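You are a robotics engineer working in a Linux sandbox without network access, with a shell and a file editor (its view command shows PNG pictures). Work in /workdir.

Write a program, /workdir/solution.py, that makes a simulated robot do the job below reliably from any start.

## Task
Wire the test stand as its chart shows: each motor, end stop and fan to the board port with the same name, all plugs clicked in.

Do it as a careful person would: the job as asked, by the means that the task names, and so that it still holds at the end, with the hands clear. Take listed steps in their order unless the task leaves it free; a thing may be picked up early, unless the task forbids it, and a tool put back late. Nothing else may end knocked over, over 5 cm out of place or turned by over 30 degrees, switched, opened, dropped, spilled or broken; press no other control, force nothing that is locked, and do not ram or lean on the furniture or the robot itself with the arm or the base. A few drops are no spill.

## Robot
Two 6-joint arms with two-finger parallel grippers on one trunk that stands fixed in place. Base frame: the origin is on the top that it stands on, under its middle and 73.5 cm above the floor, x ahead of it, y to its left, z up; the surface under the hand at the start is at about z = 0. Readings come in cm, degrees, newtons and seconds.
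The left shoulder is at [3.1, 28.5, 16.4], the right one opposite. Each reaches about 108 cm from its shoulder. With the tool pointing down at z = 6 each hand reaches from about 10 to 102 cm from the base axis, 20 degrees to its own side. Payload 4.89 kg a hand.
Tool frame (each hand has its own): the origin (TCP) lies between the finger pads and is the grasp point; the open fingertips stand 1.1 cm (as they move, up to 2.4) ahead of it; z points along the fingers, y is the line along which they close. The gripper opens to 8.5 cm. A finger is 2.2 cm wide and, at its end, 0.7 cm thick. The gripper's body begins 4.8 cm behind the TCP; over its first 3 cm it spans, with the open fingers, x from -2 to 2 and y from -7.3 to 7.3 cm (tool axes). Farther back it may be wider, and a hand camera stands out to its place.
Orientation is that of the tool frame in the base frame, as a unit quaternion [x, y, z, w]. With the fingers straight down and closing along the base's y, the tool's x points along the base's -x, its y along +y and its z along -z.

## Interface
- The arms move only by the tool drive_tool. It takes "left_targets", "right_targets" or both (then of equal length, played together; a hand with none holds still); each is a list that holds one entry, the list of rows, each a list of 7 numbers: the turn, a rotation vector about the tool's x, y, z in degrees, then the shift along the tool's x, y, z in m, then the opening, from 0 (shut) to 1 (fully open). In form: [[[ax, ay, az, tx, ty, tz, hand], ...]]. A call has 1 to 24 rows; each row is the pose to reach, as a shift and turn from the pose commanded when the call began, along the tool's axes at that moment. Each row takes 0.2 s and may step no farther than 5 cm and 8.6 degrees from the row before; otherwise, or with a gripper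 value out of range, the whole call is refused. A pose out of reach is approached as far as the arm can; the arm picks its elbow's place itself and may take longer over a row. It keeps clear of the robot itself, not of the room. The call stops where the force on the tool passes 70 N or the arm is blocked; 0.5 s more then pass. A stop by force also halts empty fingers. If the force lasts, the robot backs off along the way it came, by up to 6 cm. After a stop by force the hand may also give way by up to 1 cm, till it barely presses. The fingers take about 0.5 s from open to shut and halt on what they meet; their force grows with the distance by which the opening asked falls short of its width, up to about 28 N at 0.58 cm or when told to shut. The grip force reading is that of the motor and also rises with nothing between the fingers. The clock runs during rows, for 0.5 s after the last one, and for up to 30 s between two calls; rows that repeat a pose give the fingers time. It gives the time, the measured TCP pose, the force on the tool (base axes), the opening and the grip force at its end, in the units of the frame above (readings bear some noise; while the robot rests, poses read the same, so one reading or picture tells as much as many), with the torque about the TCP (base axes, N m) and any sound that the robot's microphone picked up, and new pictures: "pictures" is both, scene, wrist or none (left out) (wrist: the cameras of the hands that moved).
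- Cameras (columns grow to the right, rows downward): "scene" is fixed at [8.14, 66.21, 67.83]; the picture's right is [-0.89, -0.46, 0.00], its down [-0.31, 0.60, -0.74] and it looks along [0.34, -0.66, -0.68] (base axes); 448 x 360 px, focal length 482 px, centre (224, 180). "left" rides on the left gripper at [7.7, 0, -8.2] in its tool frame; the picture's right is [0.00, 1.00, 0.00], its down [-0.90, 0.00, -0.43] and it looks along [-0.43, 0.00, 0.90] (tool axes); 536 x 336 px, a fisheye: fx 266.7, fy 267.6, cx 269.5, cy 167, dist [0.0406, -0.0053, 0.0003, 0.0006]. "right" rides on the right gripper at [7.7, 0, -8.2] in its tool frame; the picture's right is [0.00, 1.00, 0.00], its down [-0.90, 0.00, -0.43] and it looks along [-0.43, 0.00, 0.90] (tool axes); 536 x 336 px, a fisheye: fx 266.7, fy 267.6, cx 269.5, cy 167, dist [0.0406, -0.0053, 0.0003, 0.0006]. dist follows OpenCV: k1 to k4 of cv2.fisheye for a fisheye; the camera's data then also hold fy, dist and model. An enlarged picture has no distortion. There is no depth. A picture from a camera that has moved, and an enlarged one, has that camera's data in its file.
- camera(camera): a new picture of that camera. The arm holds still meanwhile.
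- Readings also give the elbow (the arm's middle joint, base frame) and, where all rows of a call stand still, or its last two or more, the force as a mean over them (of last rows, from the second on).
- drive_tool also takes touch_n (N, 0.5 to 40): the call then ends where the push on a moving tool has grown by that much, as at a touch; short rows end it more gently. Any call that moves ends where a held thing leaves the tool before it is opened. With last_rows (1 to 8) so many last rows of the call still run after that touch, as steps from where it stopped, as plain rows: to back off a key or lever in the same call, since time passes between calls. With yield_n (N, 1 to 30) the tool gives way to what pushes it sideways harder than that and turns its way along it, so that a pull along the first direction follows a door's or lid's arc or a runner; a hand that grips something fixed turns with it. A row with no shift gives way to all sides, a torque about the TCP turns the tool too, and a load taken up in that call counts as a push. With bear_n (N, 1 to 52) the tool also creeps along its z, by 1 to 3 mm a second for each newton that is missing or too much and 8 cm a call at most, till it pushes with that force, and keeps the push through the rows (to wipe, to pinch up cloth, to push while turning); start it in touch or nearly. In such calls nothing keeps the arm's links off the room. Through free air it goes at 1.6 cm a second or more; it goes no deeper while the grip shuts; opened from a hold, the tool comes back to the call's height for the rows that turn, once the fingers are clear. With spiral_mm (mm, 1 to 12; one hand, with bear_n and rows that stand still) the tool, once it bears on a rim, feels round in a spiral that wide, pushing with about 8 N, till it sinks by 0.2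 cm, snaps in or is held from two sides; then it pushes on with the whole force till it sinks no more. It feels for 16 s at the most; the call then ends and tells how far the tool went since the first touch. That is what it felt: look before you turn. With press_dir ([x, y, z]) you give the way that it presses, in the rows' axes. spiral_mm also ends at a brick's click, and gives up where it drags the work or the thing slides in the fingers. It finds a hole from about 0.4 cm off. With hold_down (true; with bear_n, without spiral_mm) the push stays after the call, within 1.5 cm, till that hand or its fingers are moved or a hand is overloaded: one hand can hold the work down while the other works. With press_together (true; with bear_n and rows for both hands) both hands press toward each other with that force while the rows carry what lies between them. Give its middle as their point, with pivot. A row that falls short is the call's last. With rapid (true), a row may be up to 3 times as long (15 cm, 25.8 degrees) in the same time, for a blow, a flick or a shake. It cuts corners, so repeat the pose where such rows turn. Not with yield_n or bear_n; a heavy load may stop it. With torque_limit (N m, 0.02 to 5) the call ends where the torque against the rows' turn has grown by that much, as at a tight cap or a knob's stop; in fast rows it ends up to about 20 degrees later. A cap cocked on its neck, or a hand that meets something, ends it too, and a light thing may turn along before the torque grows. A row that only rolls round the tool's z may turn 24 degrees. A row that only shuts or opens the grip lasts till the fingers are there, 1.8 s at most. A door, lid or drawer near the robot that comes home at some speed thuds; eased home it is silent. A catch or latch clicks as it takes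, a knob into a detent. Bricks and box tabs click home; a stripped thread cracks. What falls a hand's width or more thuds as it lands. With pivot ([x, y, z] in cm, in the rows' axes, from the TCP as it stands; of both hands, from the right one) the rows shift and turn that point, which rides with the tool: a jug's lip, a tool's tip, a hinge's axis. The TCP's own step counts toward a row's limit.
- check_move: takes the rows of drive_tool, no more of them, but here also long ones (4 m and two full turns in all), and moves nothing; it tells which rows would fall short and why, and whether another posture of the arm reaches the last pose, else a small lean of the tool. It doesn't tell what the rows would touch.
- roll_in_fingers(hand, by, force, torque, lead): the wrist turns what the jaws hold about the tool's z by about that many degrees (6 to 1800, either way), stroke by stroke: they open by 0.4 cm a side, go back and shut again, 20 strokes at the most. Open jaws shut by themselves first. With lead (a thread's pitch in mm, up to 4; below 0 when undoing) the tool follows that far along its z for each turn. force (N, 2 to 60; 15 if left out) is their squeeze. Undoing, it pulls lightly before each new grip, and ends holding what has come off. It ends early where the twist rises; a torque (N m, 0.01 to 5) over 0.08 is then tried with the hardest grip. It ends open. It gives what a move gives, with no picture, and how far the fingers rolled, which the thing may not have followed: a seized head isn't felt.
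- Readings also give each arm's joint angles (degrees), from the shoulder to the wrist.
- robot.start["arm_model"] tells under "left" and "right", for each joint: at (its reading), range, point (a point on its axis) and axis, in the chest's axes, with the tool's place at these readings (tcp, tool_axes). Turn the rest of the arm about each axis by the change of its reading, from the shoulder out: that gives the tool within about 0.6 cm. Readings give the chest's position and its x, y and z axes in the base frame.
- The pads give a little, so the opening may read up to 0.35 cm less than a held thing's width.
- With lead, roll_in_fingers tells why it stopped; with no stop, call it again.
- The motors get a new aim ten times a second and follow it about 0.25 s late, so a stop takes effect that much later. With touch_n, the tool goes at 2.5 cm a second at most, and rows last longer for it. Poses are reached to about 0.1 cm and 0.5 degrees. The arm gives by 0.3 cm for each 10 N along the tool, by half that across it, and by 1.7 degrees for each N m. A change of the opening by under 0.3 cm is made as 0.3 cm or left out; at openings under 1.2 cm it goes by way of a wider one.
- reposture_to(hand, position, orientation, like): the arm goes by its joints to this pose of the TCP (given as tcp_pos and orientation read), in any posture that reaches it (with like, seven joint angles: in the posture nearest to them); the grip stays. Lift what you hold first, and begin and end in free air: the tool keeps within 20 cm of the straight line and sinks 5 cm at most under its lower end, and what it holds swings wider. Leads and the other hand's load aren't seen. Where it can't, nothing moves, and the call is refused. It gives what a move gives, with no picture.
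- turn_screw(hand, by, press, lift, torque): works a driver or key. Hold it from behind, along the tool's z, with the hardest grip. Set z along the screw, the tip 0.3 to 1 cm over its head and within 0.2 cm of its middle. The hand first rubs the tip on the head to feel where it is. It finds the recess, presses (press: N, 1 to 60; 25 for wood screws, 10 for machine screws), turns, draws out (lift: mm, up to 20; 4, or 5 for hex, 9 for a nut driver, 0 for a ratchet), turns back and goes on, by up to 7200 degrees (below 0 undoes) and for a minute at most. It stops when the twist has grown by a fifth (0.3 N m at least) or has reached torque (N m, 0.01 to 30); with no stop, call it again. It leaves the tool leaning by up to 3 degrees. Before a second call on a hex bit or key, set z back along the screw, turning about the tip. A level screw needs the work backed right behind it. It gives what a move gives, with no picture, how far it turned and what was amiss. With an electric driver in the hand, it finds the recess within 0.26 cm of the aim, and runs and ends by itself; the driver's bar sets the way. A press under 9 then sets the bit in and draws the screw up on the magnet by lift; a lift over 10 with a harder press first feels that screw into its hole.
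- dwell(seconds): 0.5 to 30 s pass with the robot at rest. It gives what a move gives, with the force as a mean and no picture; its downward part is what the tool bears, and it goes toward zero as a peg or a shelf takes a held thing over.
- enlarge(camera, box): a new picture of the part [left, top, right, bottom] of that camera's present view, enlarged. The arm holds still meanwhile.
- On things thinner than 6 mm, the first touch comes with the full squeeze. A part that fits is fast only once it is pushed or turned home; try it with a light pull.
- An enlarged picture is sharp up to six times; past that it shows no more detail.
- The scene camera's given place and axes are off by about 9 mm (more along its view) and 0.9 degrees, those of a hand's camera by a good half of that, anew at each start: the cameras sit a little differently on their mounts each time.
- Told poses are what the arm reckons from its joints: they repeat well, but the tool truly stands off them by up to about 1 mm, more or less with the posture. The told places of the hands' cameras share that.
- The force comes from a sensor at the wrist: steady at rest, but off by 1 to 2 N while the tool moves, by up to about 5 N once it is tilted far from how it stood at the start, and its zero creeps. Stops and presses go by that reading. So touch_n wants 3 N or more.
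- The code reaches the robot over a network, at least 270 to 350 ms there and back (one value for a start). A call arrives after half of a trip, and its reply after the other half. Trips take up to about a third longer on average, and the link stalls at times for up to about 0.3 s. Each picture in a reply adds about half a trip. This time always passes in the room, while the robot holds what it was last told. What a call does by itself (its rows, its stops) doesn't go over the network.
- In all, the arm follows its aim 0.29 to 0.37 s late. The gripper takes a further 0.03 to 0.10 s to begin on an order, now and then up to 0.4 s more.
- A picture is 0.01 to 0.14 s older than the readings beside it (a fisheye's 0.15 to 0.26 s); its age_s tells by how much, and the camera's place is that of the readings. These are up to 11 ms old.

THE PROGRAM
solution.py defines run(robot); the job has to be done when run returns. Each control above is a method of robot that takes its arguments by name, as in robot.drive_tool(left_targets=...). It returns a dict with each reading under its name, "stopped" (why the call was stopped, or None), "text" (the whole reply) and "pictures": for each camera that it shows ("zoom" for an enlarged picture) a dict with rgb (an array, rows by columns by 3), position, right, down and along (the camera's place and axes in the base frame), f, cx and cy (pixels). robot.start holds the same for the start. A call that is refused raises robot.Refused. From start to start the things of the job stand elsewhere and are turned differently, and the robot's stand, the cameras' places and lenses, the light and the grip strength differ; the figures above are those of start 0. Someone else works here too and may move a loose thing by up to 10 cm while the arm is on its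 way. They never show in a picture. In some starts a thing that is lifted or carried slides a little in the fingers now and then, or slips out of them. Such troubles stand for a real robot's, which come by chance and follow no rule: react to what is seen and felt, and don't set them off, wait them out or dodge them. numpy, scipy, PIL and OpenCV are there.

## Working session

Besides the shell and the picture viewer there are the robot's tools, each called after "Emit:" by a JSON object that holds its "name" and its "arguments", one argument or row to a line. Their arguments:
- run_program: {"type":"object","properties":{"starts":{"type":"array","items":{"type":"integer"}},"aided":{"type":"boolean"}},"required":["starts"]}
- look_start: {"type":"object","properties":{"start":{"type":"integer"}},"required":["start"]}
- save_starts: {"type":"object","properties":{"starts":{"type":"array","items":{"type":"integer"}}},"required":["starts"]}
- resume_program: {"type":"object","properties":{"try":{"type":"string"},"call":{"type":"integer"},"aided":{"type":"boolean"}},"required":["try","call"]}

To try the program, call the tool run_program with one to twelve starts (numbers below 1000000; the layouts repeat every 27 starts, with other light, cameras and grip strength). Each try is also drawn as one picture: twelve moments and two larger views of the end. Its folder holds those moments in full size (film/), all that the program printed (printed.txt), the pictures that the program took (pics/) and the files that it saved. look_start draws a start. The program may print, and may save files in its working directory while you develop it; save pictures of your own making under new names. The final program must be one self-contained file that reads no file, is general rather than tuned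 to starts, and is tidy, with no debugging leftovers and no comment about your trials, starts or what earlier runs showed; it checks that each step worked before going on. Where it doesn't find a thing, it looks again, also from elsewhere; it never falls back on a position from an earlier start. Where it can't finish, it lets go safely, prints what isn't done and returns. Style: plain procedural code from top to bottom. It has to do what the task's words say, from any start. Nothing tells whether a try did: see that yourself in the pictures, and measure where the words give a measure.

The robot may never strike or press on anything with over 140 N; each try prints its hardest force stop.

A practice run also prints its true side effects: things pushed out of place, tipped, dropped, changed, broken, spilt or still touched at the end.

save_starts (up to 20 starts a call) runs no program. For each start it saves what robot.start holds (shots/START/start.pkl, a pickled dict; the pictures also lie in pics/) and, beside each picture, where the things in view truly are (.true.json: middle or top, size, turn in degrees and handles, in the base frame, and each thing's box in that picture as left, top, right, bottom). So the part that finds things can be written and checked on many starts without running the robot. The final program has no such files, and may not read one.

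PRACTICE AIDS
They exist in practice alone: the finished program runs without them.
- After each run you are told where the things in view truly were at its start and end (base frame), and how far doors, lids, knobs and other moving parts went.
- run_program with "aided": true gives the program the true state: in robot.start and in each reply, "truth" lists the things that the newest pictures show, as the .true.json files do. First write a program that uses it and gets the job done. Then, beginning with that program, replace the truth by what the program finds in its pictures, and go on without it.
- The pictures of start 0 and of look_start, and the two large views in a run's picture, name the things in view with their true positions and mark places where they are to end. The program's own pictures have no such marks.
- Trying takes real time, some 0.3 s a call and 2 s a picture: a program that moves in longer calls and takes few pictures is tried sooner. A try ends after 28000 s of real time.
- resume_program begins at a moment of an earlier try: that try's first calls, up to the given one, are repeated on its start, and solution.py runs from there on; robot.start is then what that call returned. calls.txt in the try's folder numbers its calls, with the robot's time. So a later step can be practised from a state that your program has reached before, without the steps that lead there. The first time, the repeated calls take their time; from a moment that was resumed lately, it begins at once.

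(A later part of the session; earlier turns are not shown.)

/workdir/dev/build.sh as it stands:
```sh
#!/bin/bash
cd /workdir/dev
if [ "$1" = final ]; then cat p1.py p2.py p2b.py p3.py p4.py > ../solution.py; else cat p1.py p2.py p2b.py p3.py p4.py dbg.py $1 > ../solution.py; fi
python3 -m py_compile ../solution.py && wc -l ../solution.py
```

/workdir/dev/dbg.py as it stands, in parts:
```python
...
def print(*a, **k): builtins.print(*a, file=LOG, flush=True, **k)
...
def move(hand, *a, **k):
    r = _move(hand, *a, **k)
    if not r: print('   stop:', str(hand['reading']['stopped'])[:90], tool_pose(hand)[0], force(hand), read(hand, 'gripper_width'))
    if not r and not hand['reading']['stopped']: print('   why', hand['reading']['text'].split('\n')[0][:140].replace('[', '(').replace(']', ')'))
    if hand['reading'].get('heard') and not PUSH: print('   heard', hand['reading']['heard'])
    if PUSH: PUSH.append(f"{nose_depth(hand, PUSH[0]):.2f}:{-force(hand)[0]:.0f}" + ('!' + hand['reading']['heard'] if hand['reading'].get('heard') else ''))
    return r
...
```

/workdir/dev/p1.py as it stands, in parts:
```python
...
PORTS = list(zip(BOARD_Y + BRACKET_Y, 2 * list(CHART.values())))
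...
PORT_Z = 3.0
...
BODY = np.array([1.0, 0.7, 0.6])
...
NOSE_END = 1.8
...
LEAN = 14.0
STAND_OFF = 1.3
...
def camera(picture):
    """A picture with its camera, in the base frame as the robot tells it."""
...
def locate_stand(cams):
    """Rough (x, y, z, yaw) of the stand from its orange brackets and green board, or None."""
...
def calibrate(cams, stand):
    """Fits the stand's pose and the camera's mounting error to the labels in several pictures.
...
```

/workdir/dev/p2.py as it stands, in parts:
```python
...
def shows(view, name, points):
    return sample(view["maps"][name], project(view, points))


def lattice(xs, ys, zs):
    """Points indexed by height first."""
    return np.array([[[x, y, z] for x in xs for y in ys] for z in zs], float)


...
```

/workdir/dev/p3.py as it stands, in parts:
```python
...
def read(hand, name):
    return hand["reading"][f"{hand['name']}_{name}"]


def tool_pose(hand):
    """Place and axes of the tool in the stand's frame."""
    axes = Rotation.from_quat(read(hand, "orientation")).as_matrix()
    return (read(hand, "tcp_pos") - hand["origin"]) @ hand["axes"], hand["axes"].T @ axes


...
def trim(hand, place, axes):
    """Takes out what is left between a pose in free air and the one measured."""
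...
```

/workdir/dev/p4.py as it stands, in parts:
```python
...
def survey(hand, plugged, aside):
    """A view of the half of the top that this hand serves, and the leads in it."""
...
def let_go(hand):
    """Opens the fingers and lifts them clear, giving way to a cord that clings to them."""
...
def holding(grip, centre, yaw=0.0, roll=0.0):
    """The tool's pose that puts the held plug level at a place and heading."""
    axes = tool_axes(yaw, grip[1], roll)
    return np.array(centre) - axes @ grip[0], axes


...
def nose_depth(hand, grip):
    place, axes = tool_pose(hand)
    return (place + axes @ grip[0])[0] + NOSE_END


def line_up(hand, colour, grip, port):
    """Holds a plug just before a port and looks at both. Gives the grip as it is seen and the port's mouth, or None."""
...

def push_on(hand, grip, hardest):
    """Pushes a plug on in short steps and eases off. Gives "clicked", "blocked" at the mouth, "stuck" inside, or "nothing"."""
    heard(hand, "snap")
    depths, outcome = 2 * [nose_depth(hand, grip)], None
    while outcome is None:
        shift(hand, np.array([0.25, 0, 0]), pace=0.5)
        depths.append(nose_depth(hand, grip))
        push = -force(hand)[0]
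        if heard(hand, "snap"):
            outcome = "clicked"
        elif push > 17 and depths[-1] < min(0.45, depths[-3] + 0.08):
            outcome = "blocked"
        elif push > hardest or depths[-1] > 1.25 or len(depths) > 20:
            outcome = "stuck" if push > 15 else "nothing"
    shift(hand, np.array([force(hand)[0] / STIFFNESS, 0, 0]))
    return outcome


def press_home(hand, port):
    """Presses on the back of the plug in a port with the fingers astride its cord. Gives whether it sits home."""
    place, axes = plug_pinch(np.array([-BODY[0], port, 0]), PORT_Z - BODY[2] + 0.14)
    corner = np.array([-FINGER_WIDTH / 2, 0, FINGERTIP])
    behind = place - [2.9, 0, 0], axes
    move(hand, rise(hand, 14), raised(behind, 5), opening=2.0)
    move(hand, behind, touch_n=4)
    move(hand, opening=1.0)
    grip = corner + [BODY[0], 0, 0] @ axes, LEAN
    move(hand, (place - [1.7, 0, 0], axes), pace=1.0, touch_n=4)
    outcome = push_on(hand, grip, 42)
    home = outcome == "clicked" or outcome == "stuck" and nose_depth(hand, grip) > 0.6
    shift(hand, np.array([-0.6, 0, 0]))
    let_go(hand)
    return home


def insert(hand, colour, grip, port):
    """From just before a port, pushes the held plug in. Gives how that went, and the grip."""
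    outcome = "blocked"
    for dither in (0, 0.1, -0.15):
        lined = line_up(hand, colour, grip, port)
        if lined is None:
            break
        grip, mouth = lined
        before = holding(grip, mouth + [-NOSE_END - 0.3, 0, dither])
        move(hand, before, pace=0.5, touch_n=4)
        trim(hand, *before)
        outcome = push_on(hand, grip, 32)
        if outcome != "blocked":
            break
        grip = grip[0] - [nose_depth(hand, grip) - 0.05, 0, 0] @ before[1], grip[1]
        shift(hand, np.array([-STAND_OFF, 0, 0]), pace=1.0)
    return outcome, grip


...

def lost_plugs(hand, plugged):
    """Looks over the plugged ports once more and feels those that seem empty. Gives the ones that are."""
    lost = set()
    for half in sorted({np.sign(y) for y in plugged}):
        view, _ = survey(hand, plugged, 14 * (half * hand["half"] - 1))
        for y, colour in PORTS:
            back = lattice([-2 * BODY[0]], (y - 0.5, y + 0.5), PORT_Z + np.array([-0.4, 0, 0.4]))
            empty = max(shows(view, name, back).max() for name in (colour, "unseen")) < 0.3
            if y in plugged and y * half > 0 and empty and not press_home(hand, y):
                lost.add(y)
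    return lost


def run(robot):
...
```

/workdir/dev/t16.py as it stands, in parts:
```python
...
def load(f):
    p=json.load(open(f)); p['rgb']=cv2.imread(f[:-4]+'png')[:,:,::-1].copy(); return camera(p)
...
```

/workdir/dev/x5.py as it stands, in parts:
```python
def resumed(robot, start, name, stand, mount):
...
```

View /workdir/v/b.png

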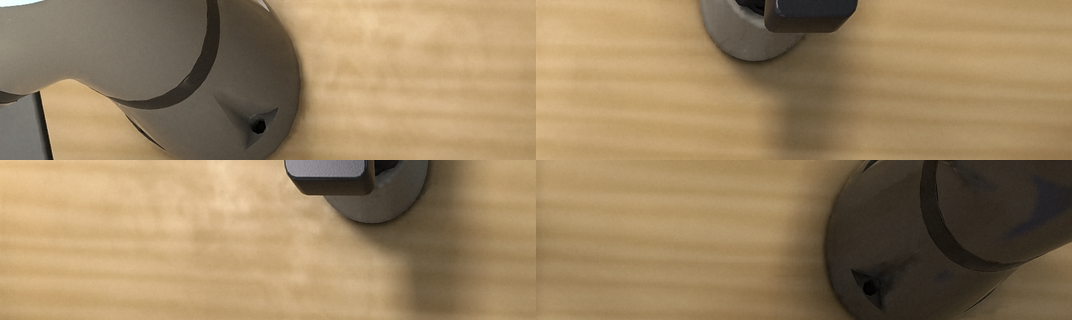

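```bash
cd /workdir; cat dev/res.sh; ls dev/x*.py; cat dev/$(ls -t dev | grep -E '^x.*py' | head -1); python3 - <<'E'
import cv2,numpy as np
d='/workdir/runs/035_start174/pics/'
ims=[cv2.imread(d+f'{n}_zoom.png') for n in (120,129,146,188,192,203)]
ims=[cv2.resize(i,(400,400),interpolation=cv2.INTER_AREA) for i in ims]
cv2.imwrite('/workdir/v/b.png',np.vstack([np.hstack(ims[:3]),np.hstack(ims[3:])]))
E
```

```text
#!/bin/bash
# res.sh RUNDIR hand half plugged nsurveys [extra python line]
cd /workdir/dev
python3 - "$@" <<'P'
import sys,re
d,name,half,plugged,n=sys.argv[1:6]; extra=sys.argv[6] if len(sys.argv)>6 else ''
cal=[l for l in open(f'/workdir/runs/{d}/log.txt') if l.startswith('calibrate') and float(l.split()[-1])>0.8][0 if name=='right' else 1]
v=[[float(x) for x in g.split()] for g in re.findall(r'\[([^\]]*)\]',cal)]
src=open('x5.py').read().split('def run')[0]
src+=f'''
class Done(Exception): pass
_survey2 = survey
N = [0]
def survey(*a):
    r = _survey2(*a); N[0] += 1
    if N[0] >= {n}: raise Done
    return r
def run(robot):
    try:
        hand = resumed(robot, {d.split('start')[1]}, '{name}', {v[1]}, {v[2]+v[3]}); hand['half'] = {half}
        plugged = set({plugged})
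        {extra}
        wire_side(hand, plugged); print('finished', sorted(plugged))
    except Done: pass
    except Exception: print(traceback.format_exc())
'''
open('x6.py','w').write(src)
P
./build.sh x6.py
dev/x1.py
dev/x2.py
dev/x3.py
dev/x4.py
dev/x5.py
dev/x6.py

def resumed(robot, start, name, stand, mount):
    st = pickle.load(open(f'/workdir/shots/{start}/start.pkl', 'rb'))
    class R: pass
    fake = R(); fake.start = st
    hand = new_hand(fake, name)
    robot.start['arm_model'] = st['arm_model']
    hand.update(robot=robot, reading=robot.start, mount=np.r_[mount[:3], np.radians(mount[3:])], measured=True)
    set_frame(hand, np.array(stand))
    return hand

class Done(Exception): pass
_survey2 = survey
N = [0]
def survey(*a):
    r = _survey2(*a); N[0] += 1
    if N[0] >= 1: raise Done
    return r
def run(robot):
    try:
        hand = resumed(robot, 50, 'left', [43.49, -11.93, 0.06, 0.23], [-0.55, 0.63, 0.18, -0.31, -0.67, -0.71]); hand['half'] = -1
        plugged = set([])
        probe(hand)
        wire_side(hand, plugged); print('finished', sorted(plugged))
    except Done: pass
    except Exception: print(traceback.format_exc())

def probe(hand):
    print(hand['reading']['left_joint angles'])
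    for x, y in ((-18, -14), (-15, -26), (-12, -6), (-22, -20)):
        for lean in (14, 4):
            out = []
            for yaw in (-175, -150, -120, 100, 125, 150, 175):
                pose = pinch_pose((x, y), yaw, lean, 0.14)
                start, start_axes = hand["aim"]
                rows = [[*Rotation.from_matrix(start_axes.T @ axes).as_rotvec(degrees=True), *((place - start) @ start_axes / 100), 0.3] for place, axes in (raised(pose, 12), pose, raised(pose, 12))]
                t = hand["robot"].check_move(left_targets=[np.array(rows).tolist()])["text"]
                out.append(f"{yaw}:" + ('ok' if 'every row' in t else t[t.index('(') + 1:][:62].replace('the arm would', '').replace('\n', ' ')))
            print(x, y, lean, ' | '.join(out))
    raise Done
```

View /workdir/v/b.png

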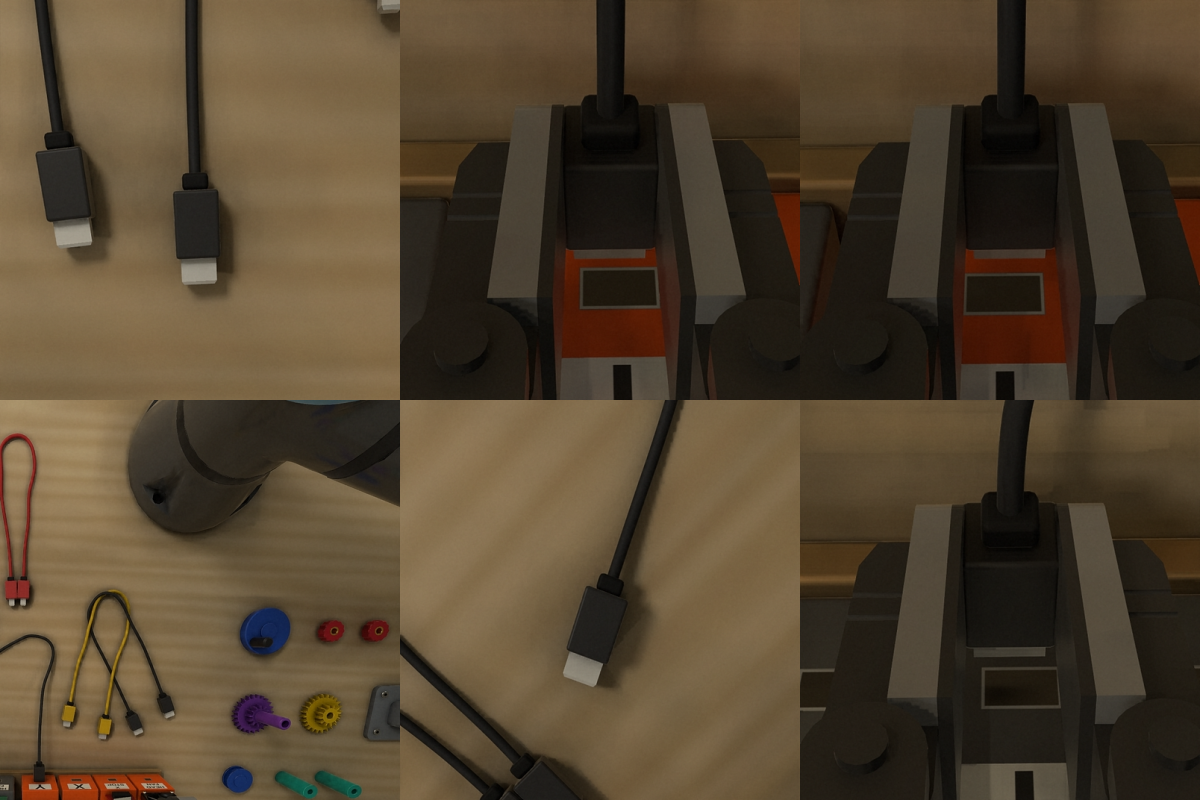

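```bash
cd /workdir; cat > dev/t42.py <<'E'
import glob,json,sys
exec(''.join(open(f'/workdir/dev/{p}.py').read() for p in 'p1 p2 p2b p3 p4'.split()))
np.set_printoptions(suppress=True,precision=3,linewidth=200)
def cam(d,n): 
    f=glob.glob(f'/workdir/runs/{d}/pics/{n:03d}_*.png')[0]
    return camera(dict(json.load(open(f[:-3]+'json')),rgb=cv2.imread(f)[:,:,::-1].copy()))
for d,left in (('035_start174',None),('035_start182',(392,394,396,399,401))):
    st=locate_stand([cam(d,7),cam(d,9)]); r=calibrate([cam(d,n) for n in (12,14,17,19,22)],st); print(d,st,r[0].round(3).tolist(),np.r_[r[1][:3],np.degrees(r[1][3:])].round(3).tolist(),r[2])
    if left: r=calibrate([cam(d,n) for n in left],r[0]); print(d,r[0].round(3).tolist(),np.r_[r[1][:3],np.degrees(r[1][3:])].round(3).tolist(),r[2])
E
python3 dev/t42.py
```

```text
035_start174 [43.65  7.7   0.    0.5 ] [43.44, 7.838, 0.035, -0.138] [-0.446, -0.221, 0.824, 0.221, 0.844, 0.854] 0.9801418439716312
035_start182 [43.  -2.4  0.   0. ] [43.54, -2.025, 0.015, -0.01] [0.226, -0.034, 0.063, -0.302, 0.412, -0.008] 0.9459459459459459
035_start182 [43.309, -1.825, 0.016, 0.415] [-0.162, 0.168, -0.212, -0.607, -0.003, -0.369] 0.9688346883468835
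```

Emit:
{"name": "save_starts", "arguments": {
  "starts": [174,182]
}}

```text
shots/174: start.pkl, pics/000_scene.true.json, pics/000_right.true.json, pics/000_left.true.json
shots/182: start.pkl, pics/000_scene.true.json, pics/000_right.true.json, pics/000_left.true.json
```

```bash
cd /workdir/dev; python3 - <<'E'
src=open('x5.py').read().split('def run')[0]
src+='''
def run(robot):
    try:
        hand = resumed(robot, 174, 'right', [43.44, 7.838, 0.035, -0.138], [-0.446, -0.221, 0.824, 0.221, 0.844, 0.854]); hand['opening'] = 0
        place, axes = tool_pose(hand); print(place, read(hand, 'gripper_width'))
        grip = ([-NOSE_END - STAND_OFF, 16.4, PORT_Z] - place) @ axes * [1, 0, 1], LEAN
        outcome, grip = insert(hand, 'black', grip, 16.4); print(outcome, hand['sounds'])
        let_go(hand); print(hand['sounds'])
        press_home(hand, 16.4)
        survey(hand, {16.4}, 0)
    except Exception: print(traceback.format_exc())
'''
open('x7.py','w').write(src)
E
./build.sh x7.py; sed -n 98,104p ../runs/035_start174/calls.txt; sed -n 117,154p ../runs/035_start174/calls.txt | awk '{printf "%s ", $2}'
```

```text
1594 ../solution.py
98 235.2 s drive_tool
99 236.7 s drive_tool
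100 238.2 s drive_tool
101 239.7 s drive_tool
102 240.1 s enlarge
103 242.2 s drive_tool
104 243.7 s drive_tool
262.1 264.1 265.7 267.2 268.7 270.1 271.6 273.1 274.5 276.0 277.5 279.0 280.5 281.9 283.4 284.9 287.0 289.3 291.7 293.1 295.2 298.5 300.0 301.7 303.2 304.7 306.2 307.7 309.1 310.6 312.1 313.5 315.0 317.3 319.6 321.1 324.2 324.6 
```

Emit:
{"name": "resume_program", "arguments": {
  "try": "035_start174",
  "call": 101
}}

```text
start 174: the program ran to its end; ended at 297 s after 35 calls; force stops 0; side effects: none; picture: runs/037_start174/film.png
truly, at the start (base frame, cm): red fan lead middle [26.8, 20.1, 0.2]; red lead plug middle [36.4, 21.4, 0.6], turned -94.0 degrees; red lead plug middle [36.1, 17.6, 0.6], turned -94.0 degrees; yellow end stop lead middle [29.6, -8.2, 0.3]; yellow lead plug middle [39.0, -10.2, 0.6], turned -113.0 degrees; yellow lead plug middle [37.4, -13.6, 0.6], turned -113.0 degrees; black motor lead middle [20.5, 12.6, 0.2]; black lead plug middle [30.1, 13.8, 0.6], turned -94.0 degrees; black lead plug middle [29.8, 10.0, 0.6], turned -94.0 degrees; black motor lead middle [27.0, 34.8, 0.4]; black lead plug middle [34.2, 40.9, 0.6], turned -67.0 degrees; black lead plug middle [36.5, 37.0, 0.6], turned -65.0 degrees; black motor lead middle [29.9, 6.2, 0.2]; black lead plug middle [37.1, 12.6, 0.6], turned -62.0 degrees; black lead plug middle [38.9, 9.3, 0.6], turned -62.0 degrees; black motor lead middle [24.9, -26.6, 0.2]
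truly, at the end (base frame, cm): red fan lead middle [10.8, 21.8, 0.2]; red lead plug middle [20.1, 22.5, 0.6], turned -92.0 degrees; red lead plug middle [20.2, 21.0, 0.6], turned -88.0 degrees; yellow end stop lead middle [29.6, -8.2, 0.3]; yellow lead plug middle [39.0, -10.2, 0.6], turned -113.0 degrees; yellow lead plug middle [37.4, -13.6, 0.6], turned -113.0 degrees; black motor lead middle [30.8, 21.4, 0.9]; black lead plug middle [42.6, 24.4, 3.0], turned -90.0 degrees; black lead plug middle [32.5, 9.4, 0.6], turned -155.0 degrees; black motor lead middle [27.0, 34.8, 0.4]; black lead plug middle [34.2, 40.9, 0.6], turned -67.0 degrees; black lead plug middle [36.5, 37.0, 0.6], turned -65.0 degrees; black motor lead middle [25.7, 3.5, 0.2]; black lead plug middle [35.1, 4.6, 0.6], turned -92.0 degrees; black lead plug middle [35.1, 3.2, 0.6], turned -89.0 degrees; black motor lead middle [24.9, -26.6, 0.2]
```

```bash
cd /workdir; cp dev/final_034.py solution.py; cat runs/037_start174/log.txt | cut -c1-260; ls runs | tail -4
```

```text
[-4.08 16.39  5.14] 1.4
   held 1 0.06,-0.24,0.01 p1 q0.83
   port -0.09,0.06 q0.96
   push clicked -0.06:1 0.17:3 0.28:6 0.36:11 0.53:14 0.77:15 0.96:16!snap 0.96:0 [-0.2  1.5 -0.9]
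clicked 

   stop: stopped in row 3 (right hand): the force on the tool changed by as much as was asked; the  [-4.11 16.39  5.06] [-2.1  -1.01  0.6 ] 1.01
   push blocked 0.33:7 0.40:13 0.40:19 0.36:4 [-4.2  -0.91  0.6 ]
   PRESS 16.4 False
#2 t=296 b [-9 -3 -4] [-9 -5 -2] | b 16.4 [-11 2 -66] | b [-7 29 25] [-9 33 23] | r [-23 15 -2] [-23 13 2] | y [-6 25 -7] [-8 21 -10]
035_start186
035_start187
035_start188
037_start174
```

```bash
cd /workdir; python3 - <<'E'
p='dev/p4.py'; t=open(p).read()
def rep(a,b):
    global t
    assert t.count(a)==1,a
    t=t.replace(a,b)
rep('''def push_on(hand, grip, hardest):
    """Pushes a plug on in short steps and eases off. Gives "clicked", "blocked" at the mouth, "stuck" inside, or "nothing"."""''',
'''def push_on(hand, grip, hardest, mouth, deepest):
    """Pushes a plug on in short steps and eases off. Gives "clicked", "blocked" at the mouth, "stuck" inside, or "nothing"."""''')
rep("min(0.45, depths[-3] + 0.08)","min(mouth, depths[-3] + 0.08)")
rep("depths[-1] > 1.25 or","depths[-1] > deepest or")
rep("push_on(hand, grip, 32)","push_on(hand, grip, 32, 0.45, 1.25)")
rep('''    """Presses on the back of the plug in a port with the fingers astride its cord. Gives whether it sits home."""''',
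'''    """Presses on the plug in a port with the fingers astride its cord. Gives whether it sits home.

    The fingers may meet the plug's back or its collar, so how deep they get tells little.
    """''')
rep('''    outcome = push_on(hand, grip, 42)
    home = outcome == "clicked" or outcome == "stuck" and nose_depth(hand, grip) > 0.6
''','''    outcome = push_on(hand, grip, 42, -0.1, 1.6)
''')
rep('''    let_go(hand)
    return home
''','''    let_go(hand)
    return outcome in ("clicked", "stuck")
''')
a=t.index('def lost_plugs'); b=t.index('def run(robot)')
t=t[:a]+'''def lost_plugs(hand, plugged):
    """Looks over the plugged ports of this half once more and feels those that seem empty. Gives the ones that are."""
    view, _ = survey(hand, plugged, 0)
    lost = set()
    for y, colour in PORTS:
        back = lattice([-2 * BODY[0]], (y - 0.5, y + 0.5), PORT_Z + np.array([-0.4, 0, 0.4]))
        empty = max(shows(view, name, back).max() for name in (colour, "unseen")) < 0.3
        if y in plugged and y * hand["half"] > 0 and empty and not press_home(hand, y):
            lost.add(y)
    return lost


'''+t[b:]
open(p,'w').write(t)
src=open('dev/x5.py').read().split('def run')[0]
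src+='''
def run(robot):
    try:
        hand = resumed(robot, 174, 'right', [43.44, 7.838, 0.035, -0.138], [-0.446, -0.221, 0.824, 0.221, 0.844, 0.854]); hand['opening'] = 0
        place, axes = tool_pose(hand)
        grip = ([-NOSE_END - STAND_OFF, 16.4, PORT_Z] - place) @ axes * [1, 0, 1], LEAN
        grip, mouth = line_up(hand, 'black', grip, 16.4)
        before = holding(grip, mouth + [-NOSE_END - 0.3, 0, 0])
        move(hand, before, pace=0.5, touch_n=4); trim(hand, *before)
        print('part way', push_on(hand, grip, 32, 0.45, 0.45))
        let_go(hand)
        for d in (0, 0.15, 0.5, -0.25, 0.7):
            print('offset', d); press_home(hand, 16.4 + d)
        print(lost_plugs(hand, {16.4, 21.2, 1.6}))
    except Exception: print(traceback.format_exc())
'''
open('dev/x7.py','w').write(src)
E
dev/build.sh x7.py
```

```text
1599 ../solution.py
```

Emit:
{"name": "resume_program", "arguments": {
  "try": "035_start174",
  "call": 101
}}

```text
start 174: the program ran to its end; ended at 476 s after 136 calls; force stops 0; side effects: none; picture: runs/038_start174/film.png
truly, at the start (base frame, cm): red fan lead middle [26.8, 20.1, 0.2]; red lead plug middle [36.4, 21.4, 0.6], turned -94.0 degrees; red lead plug middle [36.1, 17.6, 0.6], turned -94.0 degrees; yellow end stop lead middle [29.6, -8.2, 0.3]; yellow lead plug middle [39.0, -10.2, 0.6], turned -113.0 degrees; yellow lead plug middle [37.4, -13.6, 0.6], turned -113.0 degrees; black motor lead middle [20.5, 12.6, 0.2]; black lead plug middle [30.1, 13.8, 0.6], turned -94.0 degrees; black lead plug middle [29.8, 10.0, 0.6], turned -94.0 degrees; black motor lead middle [27.0, 34.8, 0.4]; black lead plug middle [34.2, 40.9, 0.6], turned -67.0 degrees; black lead plug middle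 [36.5, 37.0, 0.6], turned -65.0 degrees; black motor lead middle [29.9, 6.2, 0.2]; black lead plug middle [37.1, 12.6, 0.6], turned -62.0 degrees; black lead plug middle [38.9, 9.3, 0.6], turned -62.0 degrees; black motor lead middle [24.9, -26.6, 0.2]
truly, at the end (base frame, cm): red fan lead middle [10.8, 21.8, 0.2]; red lead plug middle [20.1, 22.5, 0.6], turned -92.0 degrees; red lead plug middle [20.2, 21.0, 0.6], turned -88.0 degrees; yellow end stop lead middle [29.6, -8.2, 0.3]; yellow lead plug middle [39.0, -10.2, 0.6], turned -113.0 degrees; yellow lead plug middle [37.4, -13.6, 0.6], turned -113.0 degrees; black motor lead middle [30.9, 21.5, 0.9]; black lead plug middle [42.6, 24.4, 3.0], turned -90.0 degrees; black lead plug middle [32.5, 9.4, 0.6], turned -156.0 degrees; black motor lead middle [27.0, 34.8, 0.4]; black lead plug middle [34.2, 40.9, 0.6], turned -67.0 degrees; black lead plug middle [36.5, 37.0, 0.6], turned -65.0 degrees; black motor lead middle [25.7, 3.5, 0.2]; black lead plug middle [35.1, 4.6, 0.6], turned -92.0 degrees; black lead plug middle [35.1, 3.2, 0.6], turned -89.0 degrees; black motor lead middle [24.9, -26.6, 0.2]
```

```bash
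cd /workdir; dev/build.sh final; d=$(ls -d runs/*start174 | tail -1); echo $d; cut -c1-200 $d/log.txt | sed -E 's/stopped in row.*asked; the/touch/'
```

```text
1448 ../solution.py
runs/038_start174
   held 1 0.06,-0.24,0.01 p1 q0.82
   port -0.09,0.06 q0.97
   push nothing -0.06:1 0.15:3 0.24:7 0.33:12 0.51:14 0.50:0 [-0.2  1.4 -0.6]
part way nothing
offset 0
   stop: touch  [-4.58 16.32  5.04] [-1.2 -1.2  0.3] 1.01
   push clicked -0.12:6 0.30:3 0.34:8 0.38:13 0.39:17 0.75:15!snap 0.78:2 [-1.7 -0.4  0.4]
   PRESS 16.4 True
offset 0.15
   push stuck 0.81:7 0.80:12 0.81:19 0.82:25 0.84:30 0.84:36 0.85:42 0.87:48 0.84:6 [-6.2  -1.21  1.8 ]
   PRESS 16.549999999999997 True
offset 0.5
   stop: touch  [-4.13 16.91  5.14] [-1.7 -1.3  0.5] 1.01
   push stuck 0.33:6 0.35:12 0.36:18 0.36:24 0.37:30 0.38:35 0.38:42 0.39:48 0.34:7 [-6.7  -1.52  0.8 ]
   PRESS 16.9 True
offset -0.25
   stop: touch  [-4.13 16.22  5.1 ] [-1.9 -1.2  0.1] 1.01
   push stuck 0.32:7 0.34:12 0.36:19 0.38:24 0.40:28 0.40:35 0.42:41 0.40:48 0.33:7 [-7.3   0.08  1.3 ]
   PRESS 16.15 True
offset 0.7
   stop: touch  [-4.25 17.05  5.12] [ 0.2 -1.4  0.4] 1.01
   push stuck 0.29:3 0.32:7 0.34:15 0.35:21 0.36:27 0.37:33 0.37:39 0.40:45 0.32:6 [-6.39 -2.42  2.2 ]
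   PRESS 17.099999999999998 True
#2 t=420 b [-9 -5 -2] [-9 -3 -5] | b [-9 33 22] [-7 29 25] | b 21.2 [-11 2 -68] | r [-24 15 -2] [-23 13 2] | y [-8 21 -10] [-6 25 -8]
   push nothing 0.99:0 1.22:1 1.52:1 1.75:1 1.74:1 [-1.4 -0.8 -0.4]
   PRESS 1.6 False
   push nothing 0.98:1 1.22:1 1.44:1 1.68:1 1.67:1 [-1.4 -0.5 -0.1]
   PRESS 21.2 False
{1.6, 21.2}
```

```bash
cd /workdir; dev/build.sh final; cp solution.py dev/final_039.py; grep -c -E "DEBUG|pickle|open\(" solution.py
```

```text
1448 ../solution.py
0
```

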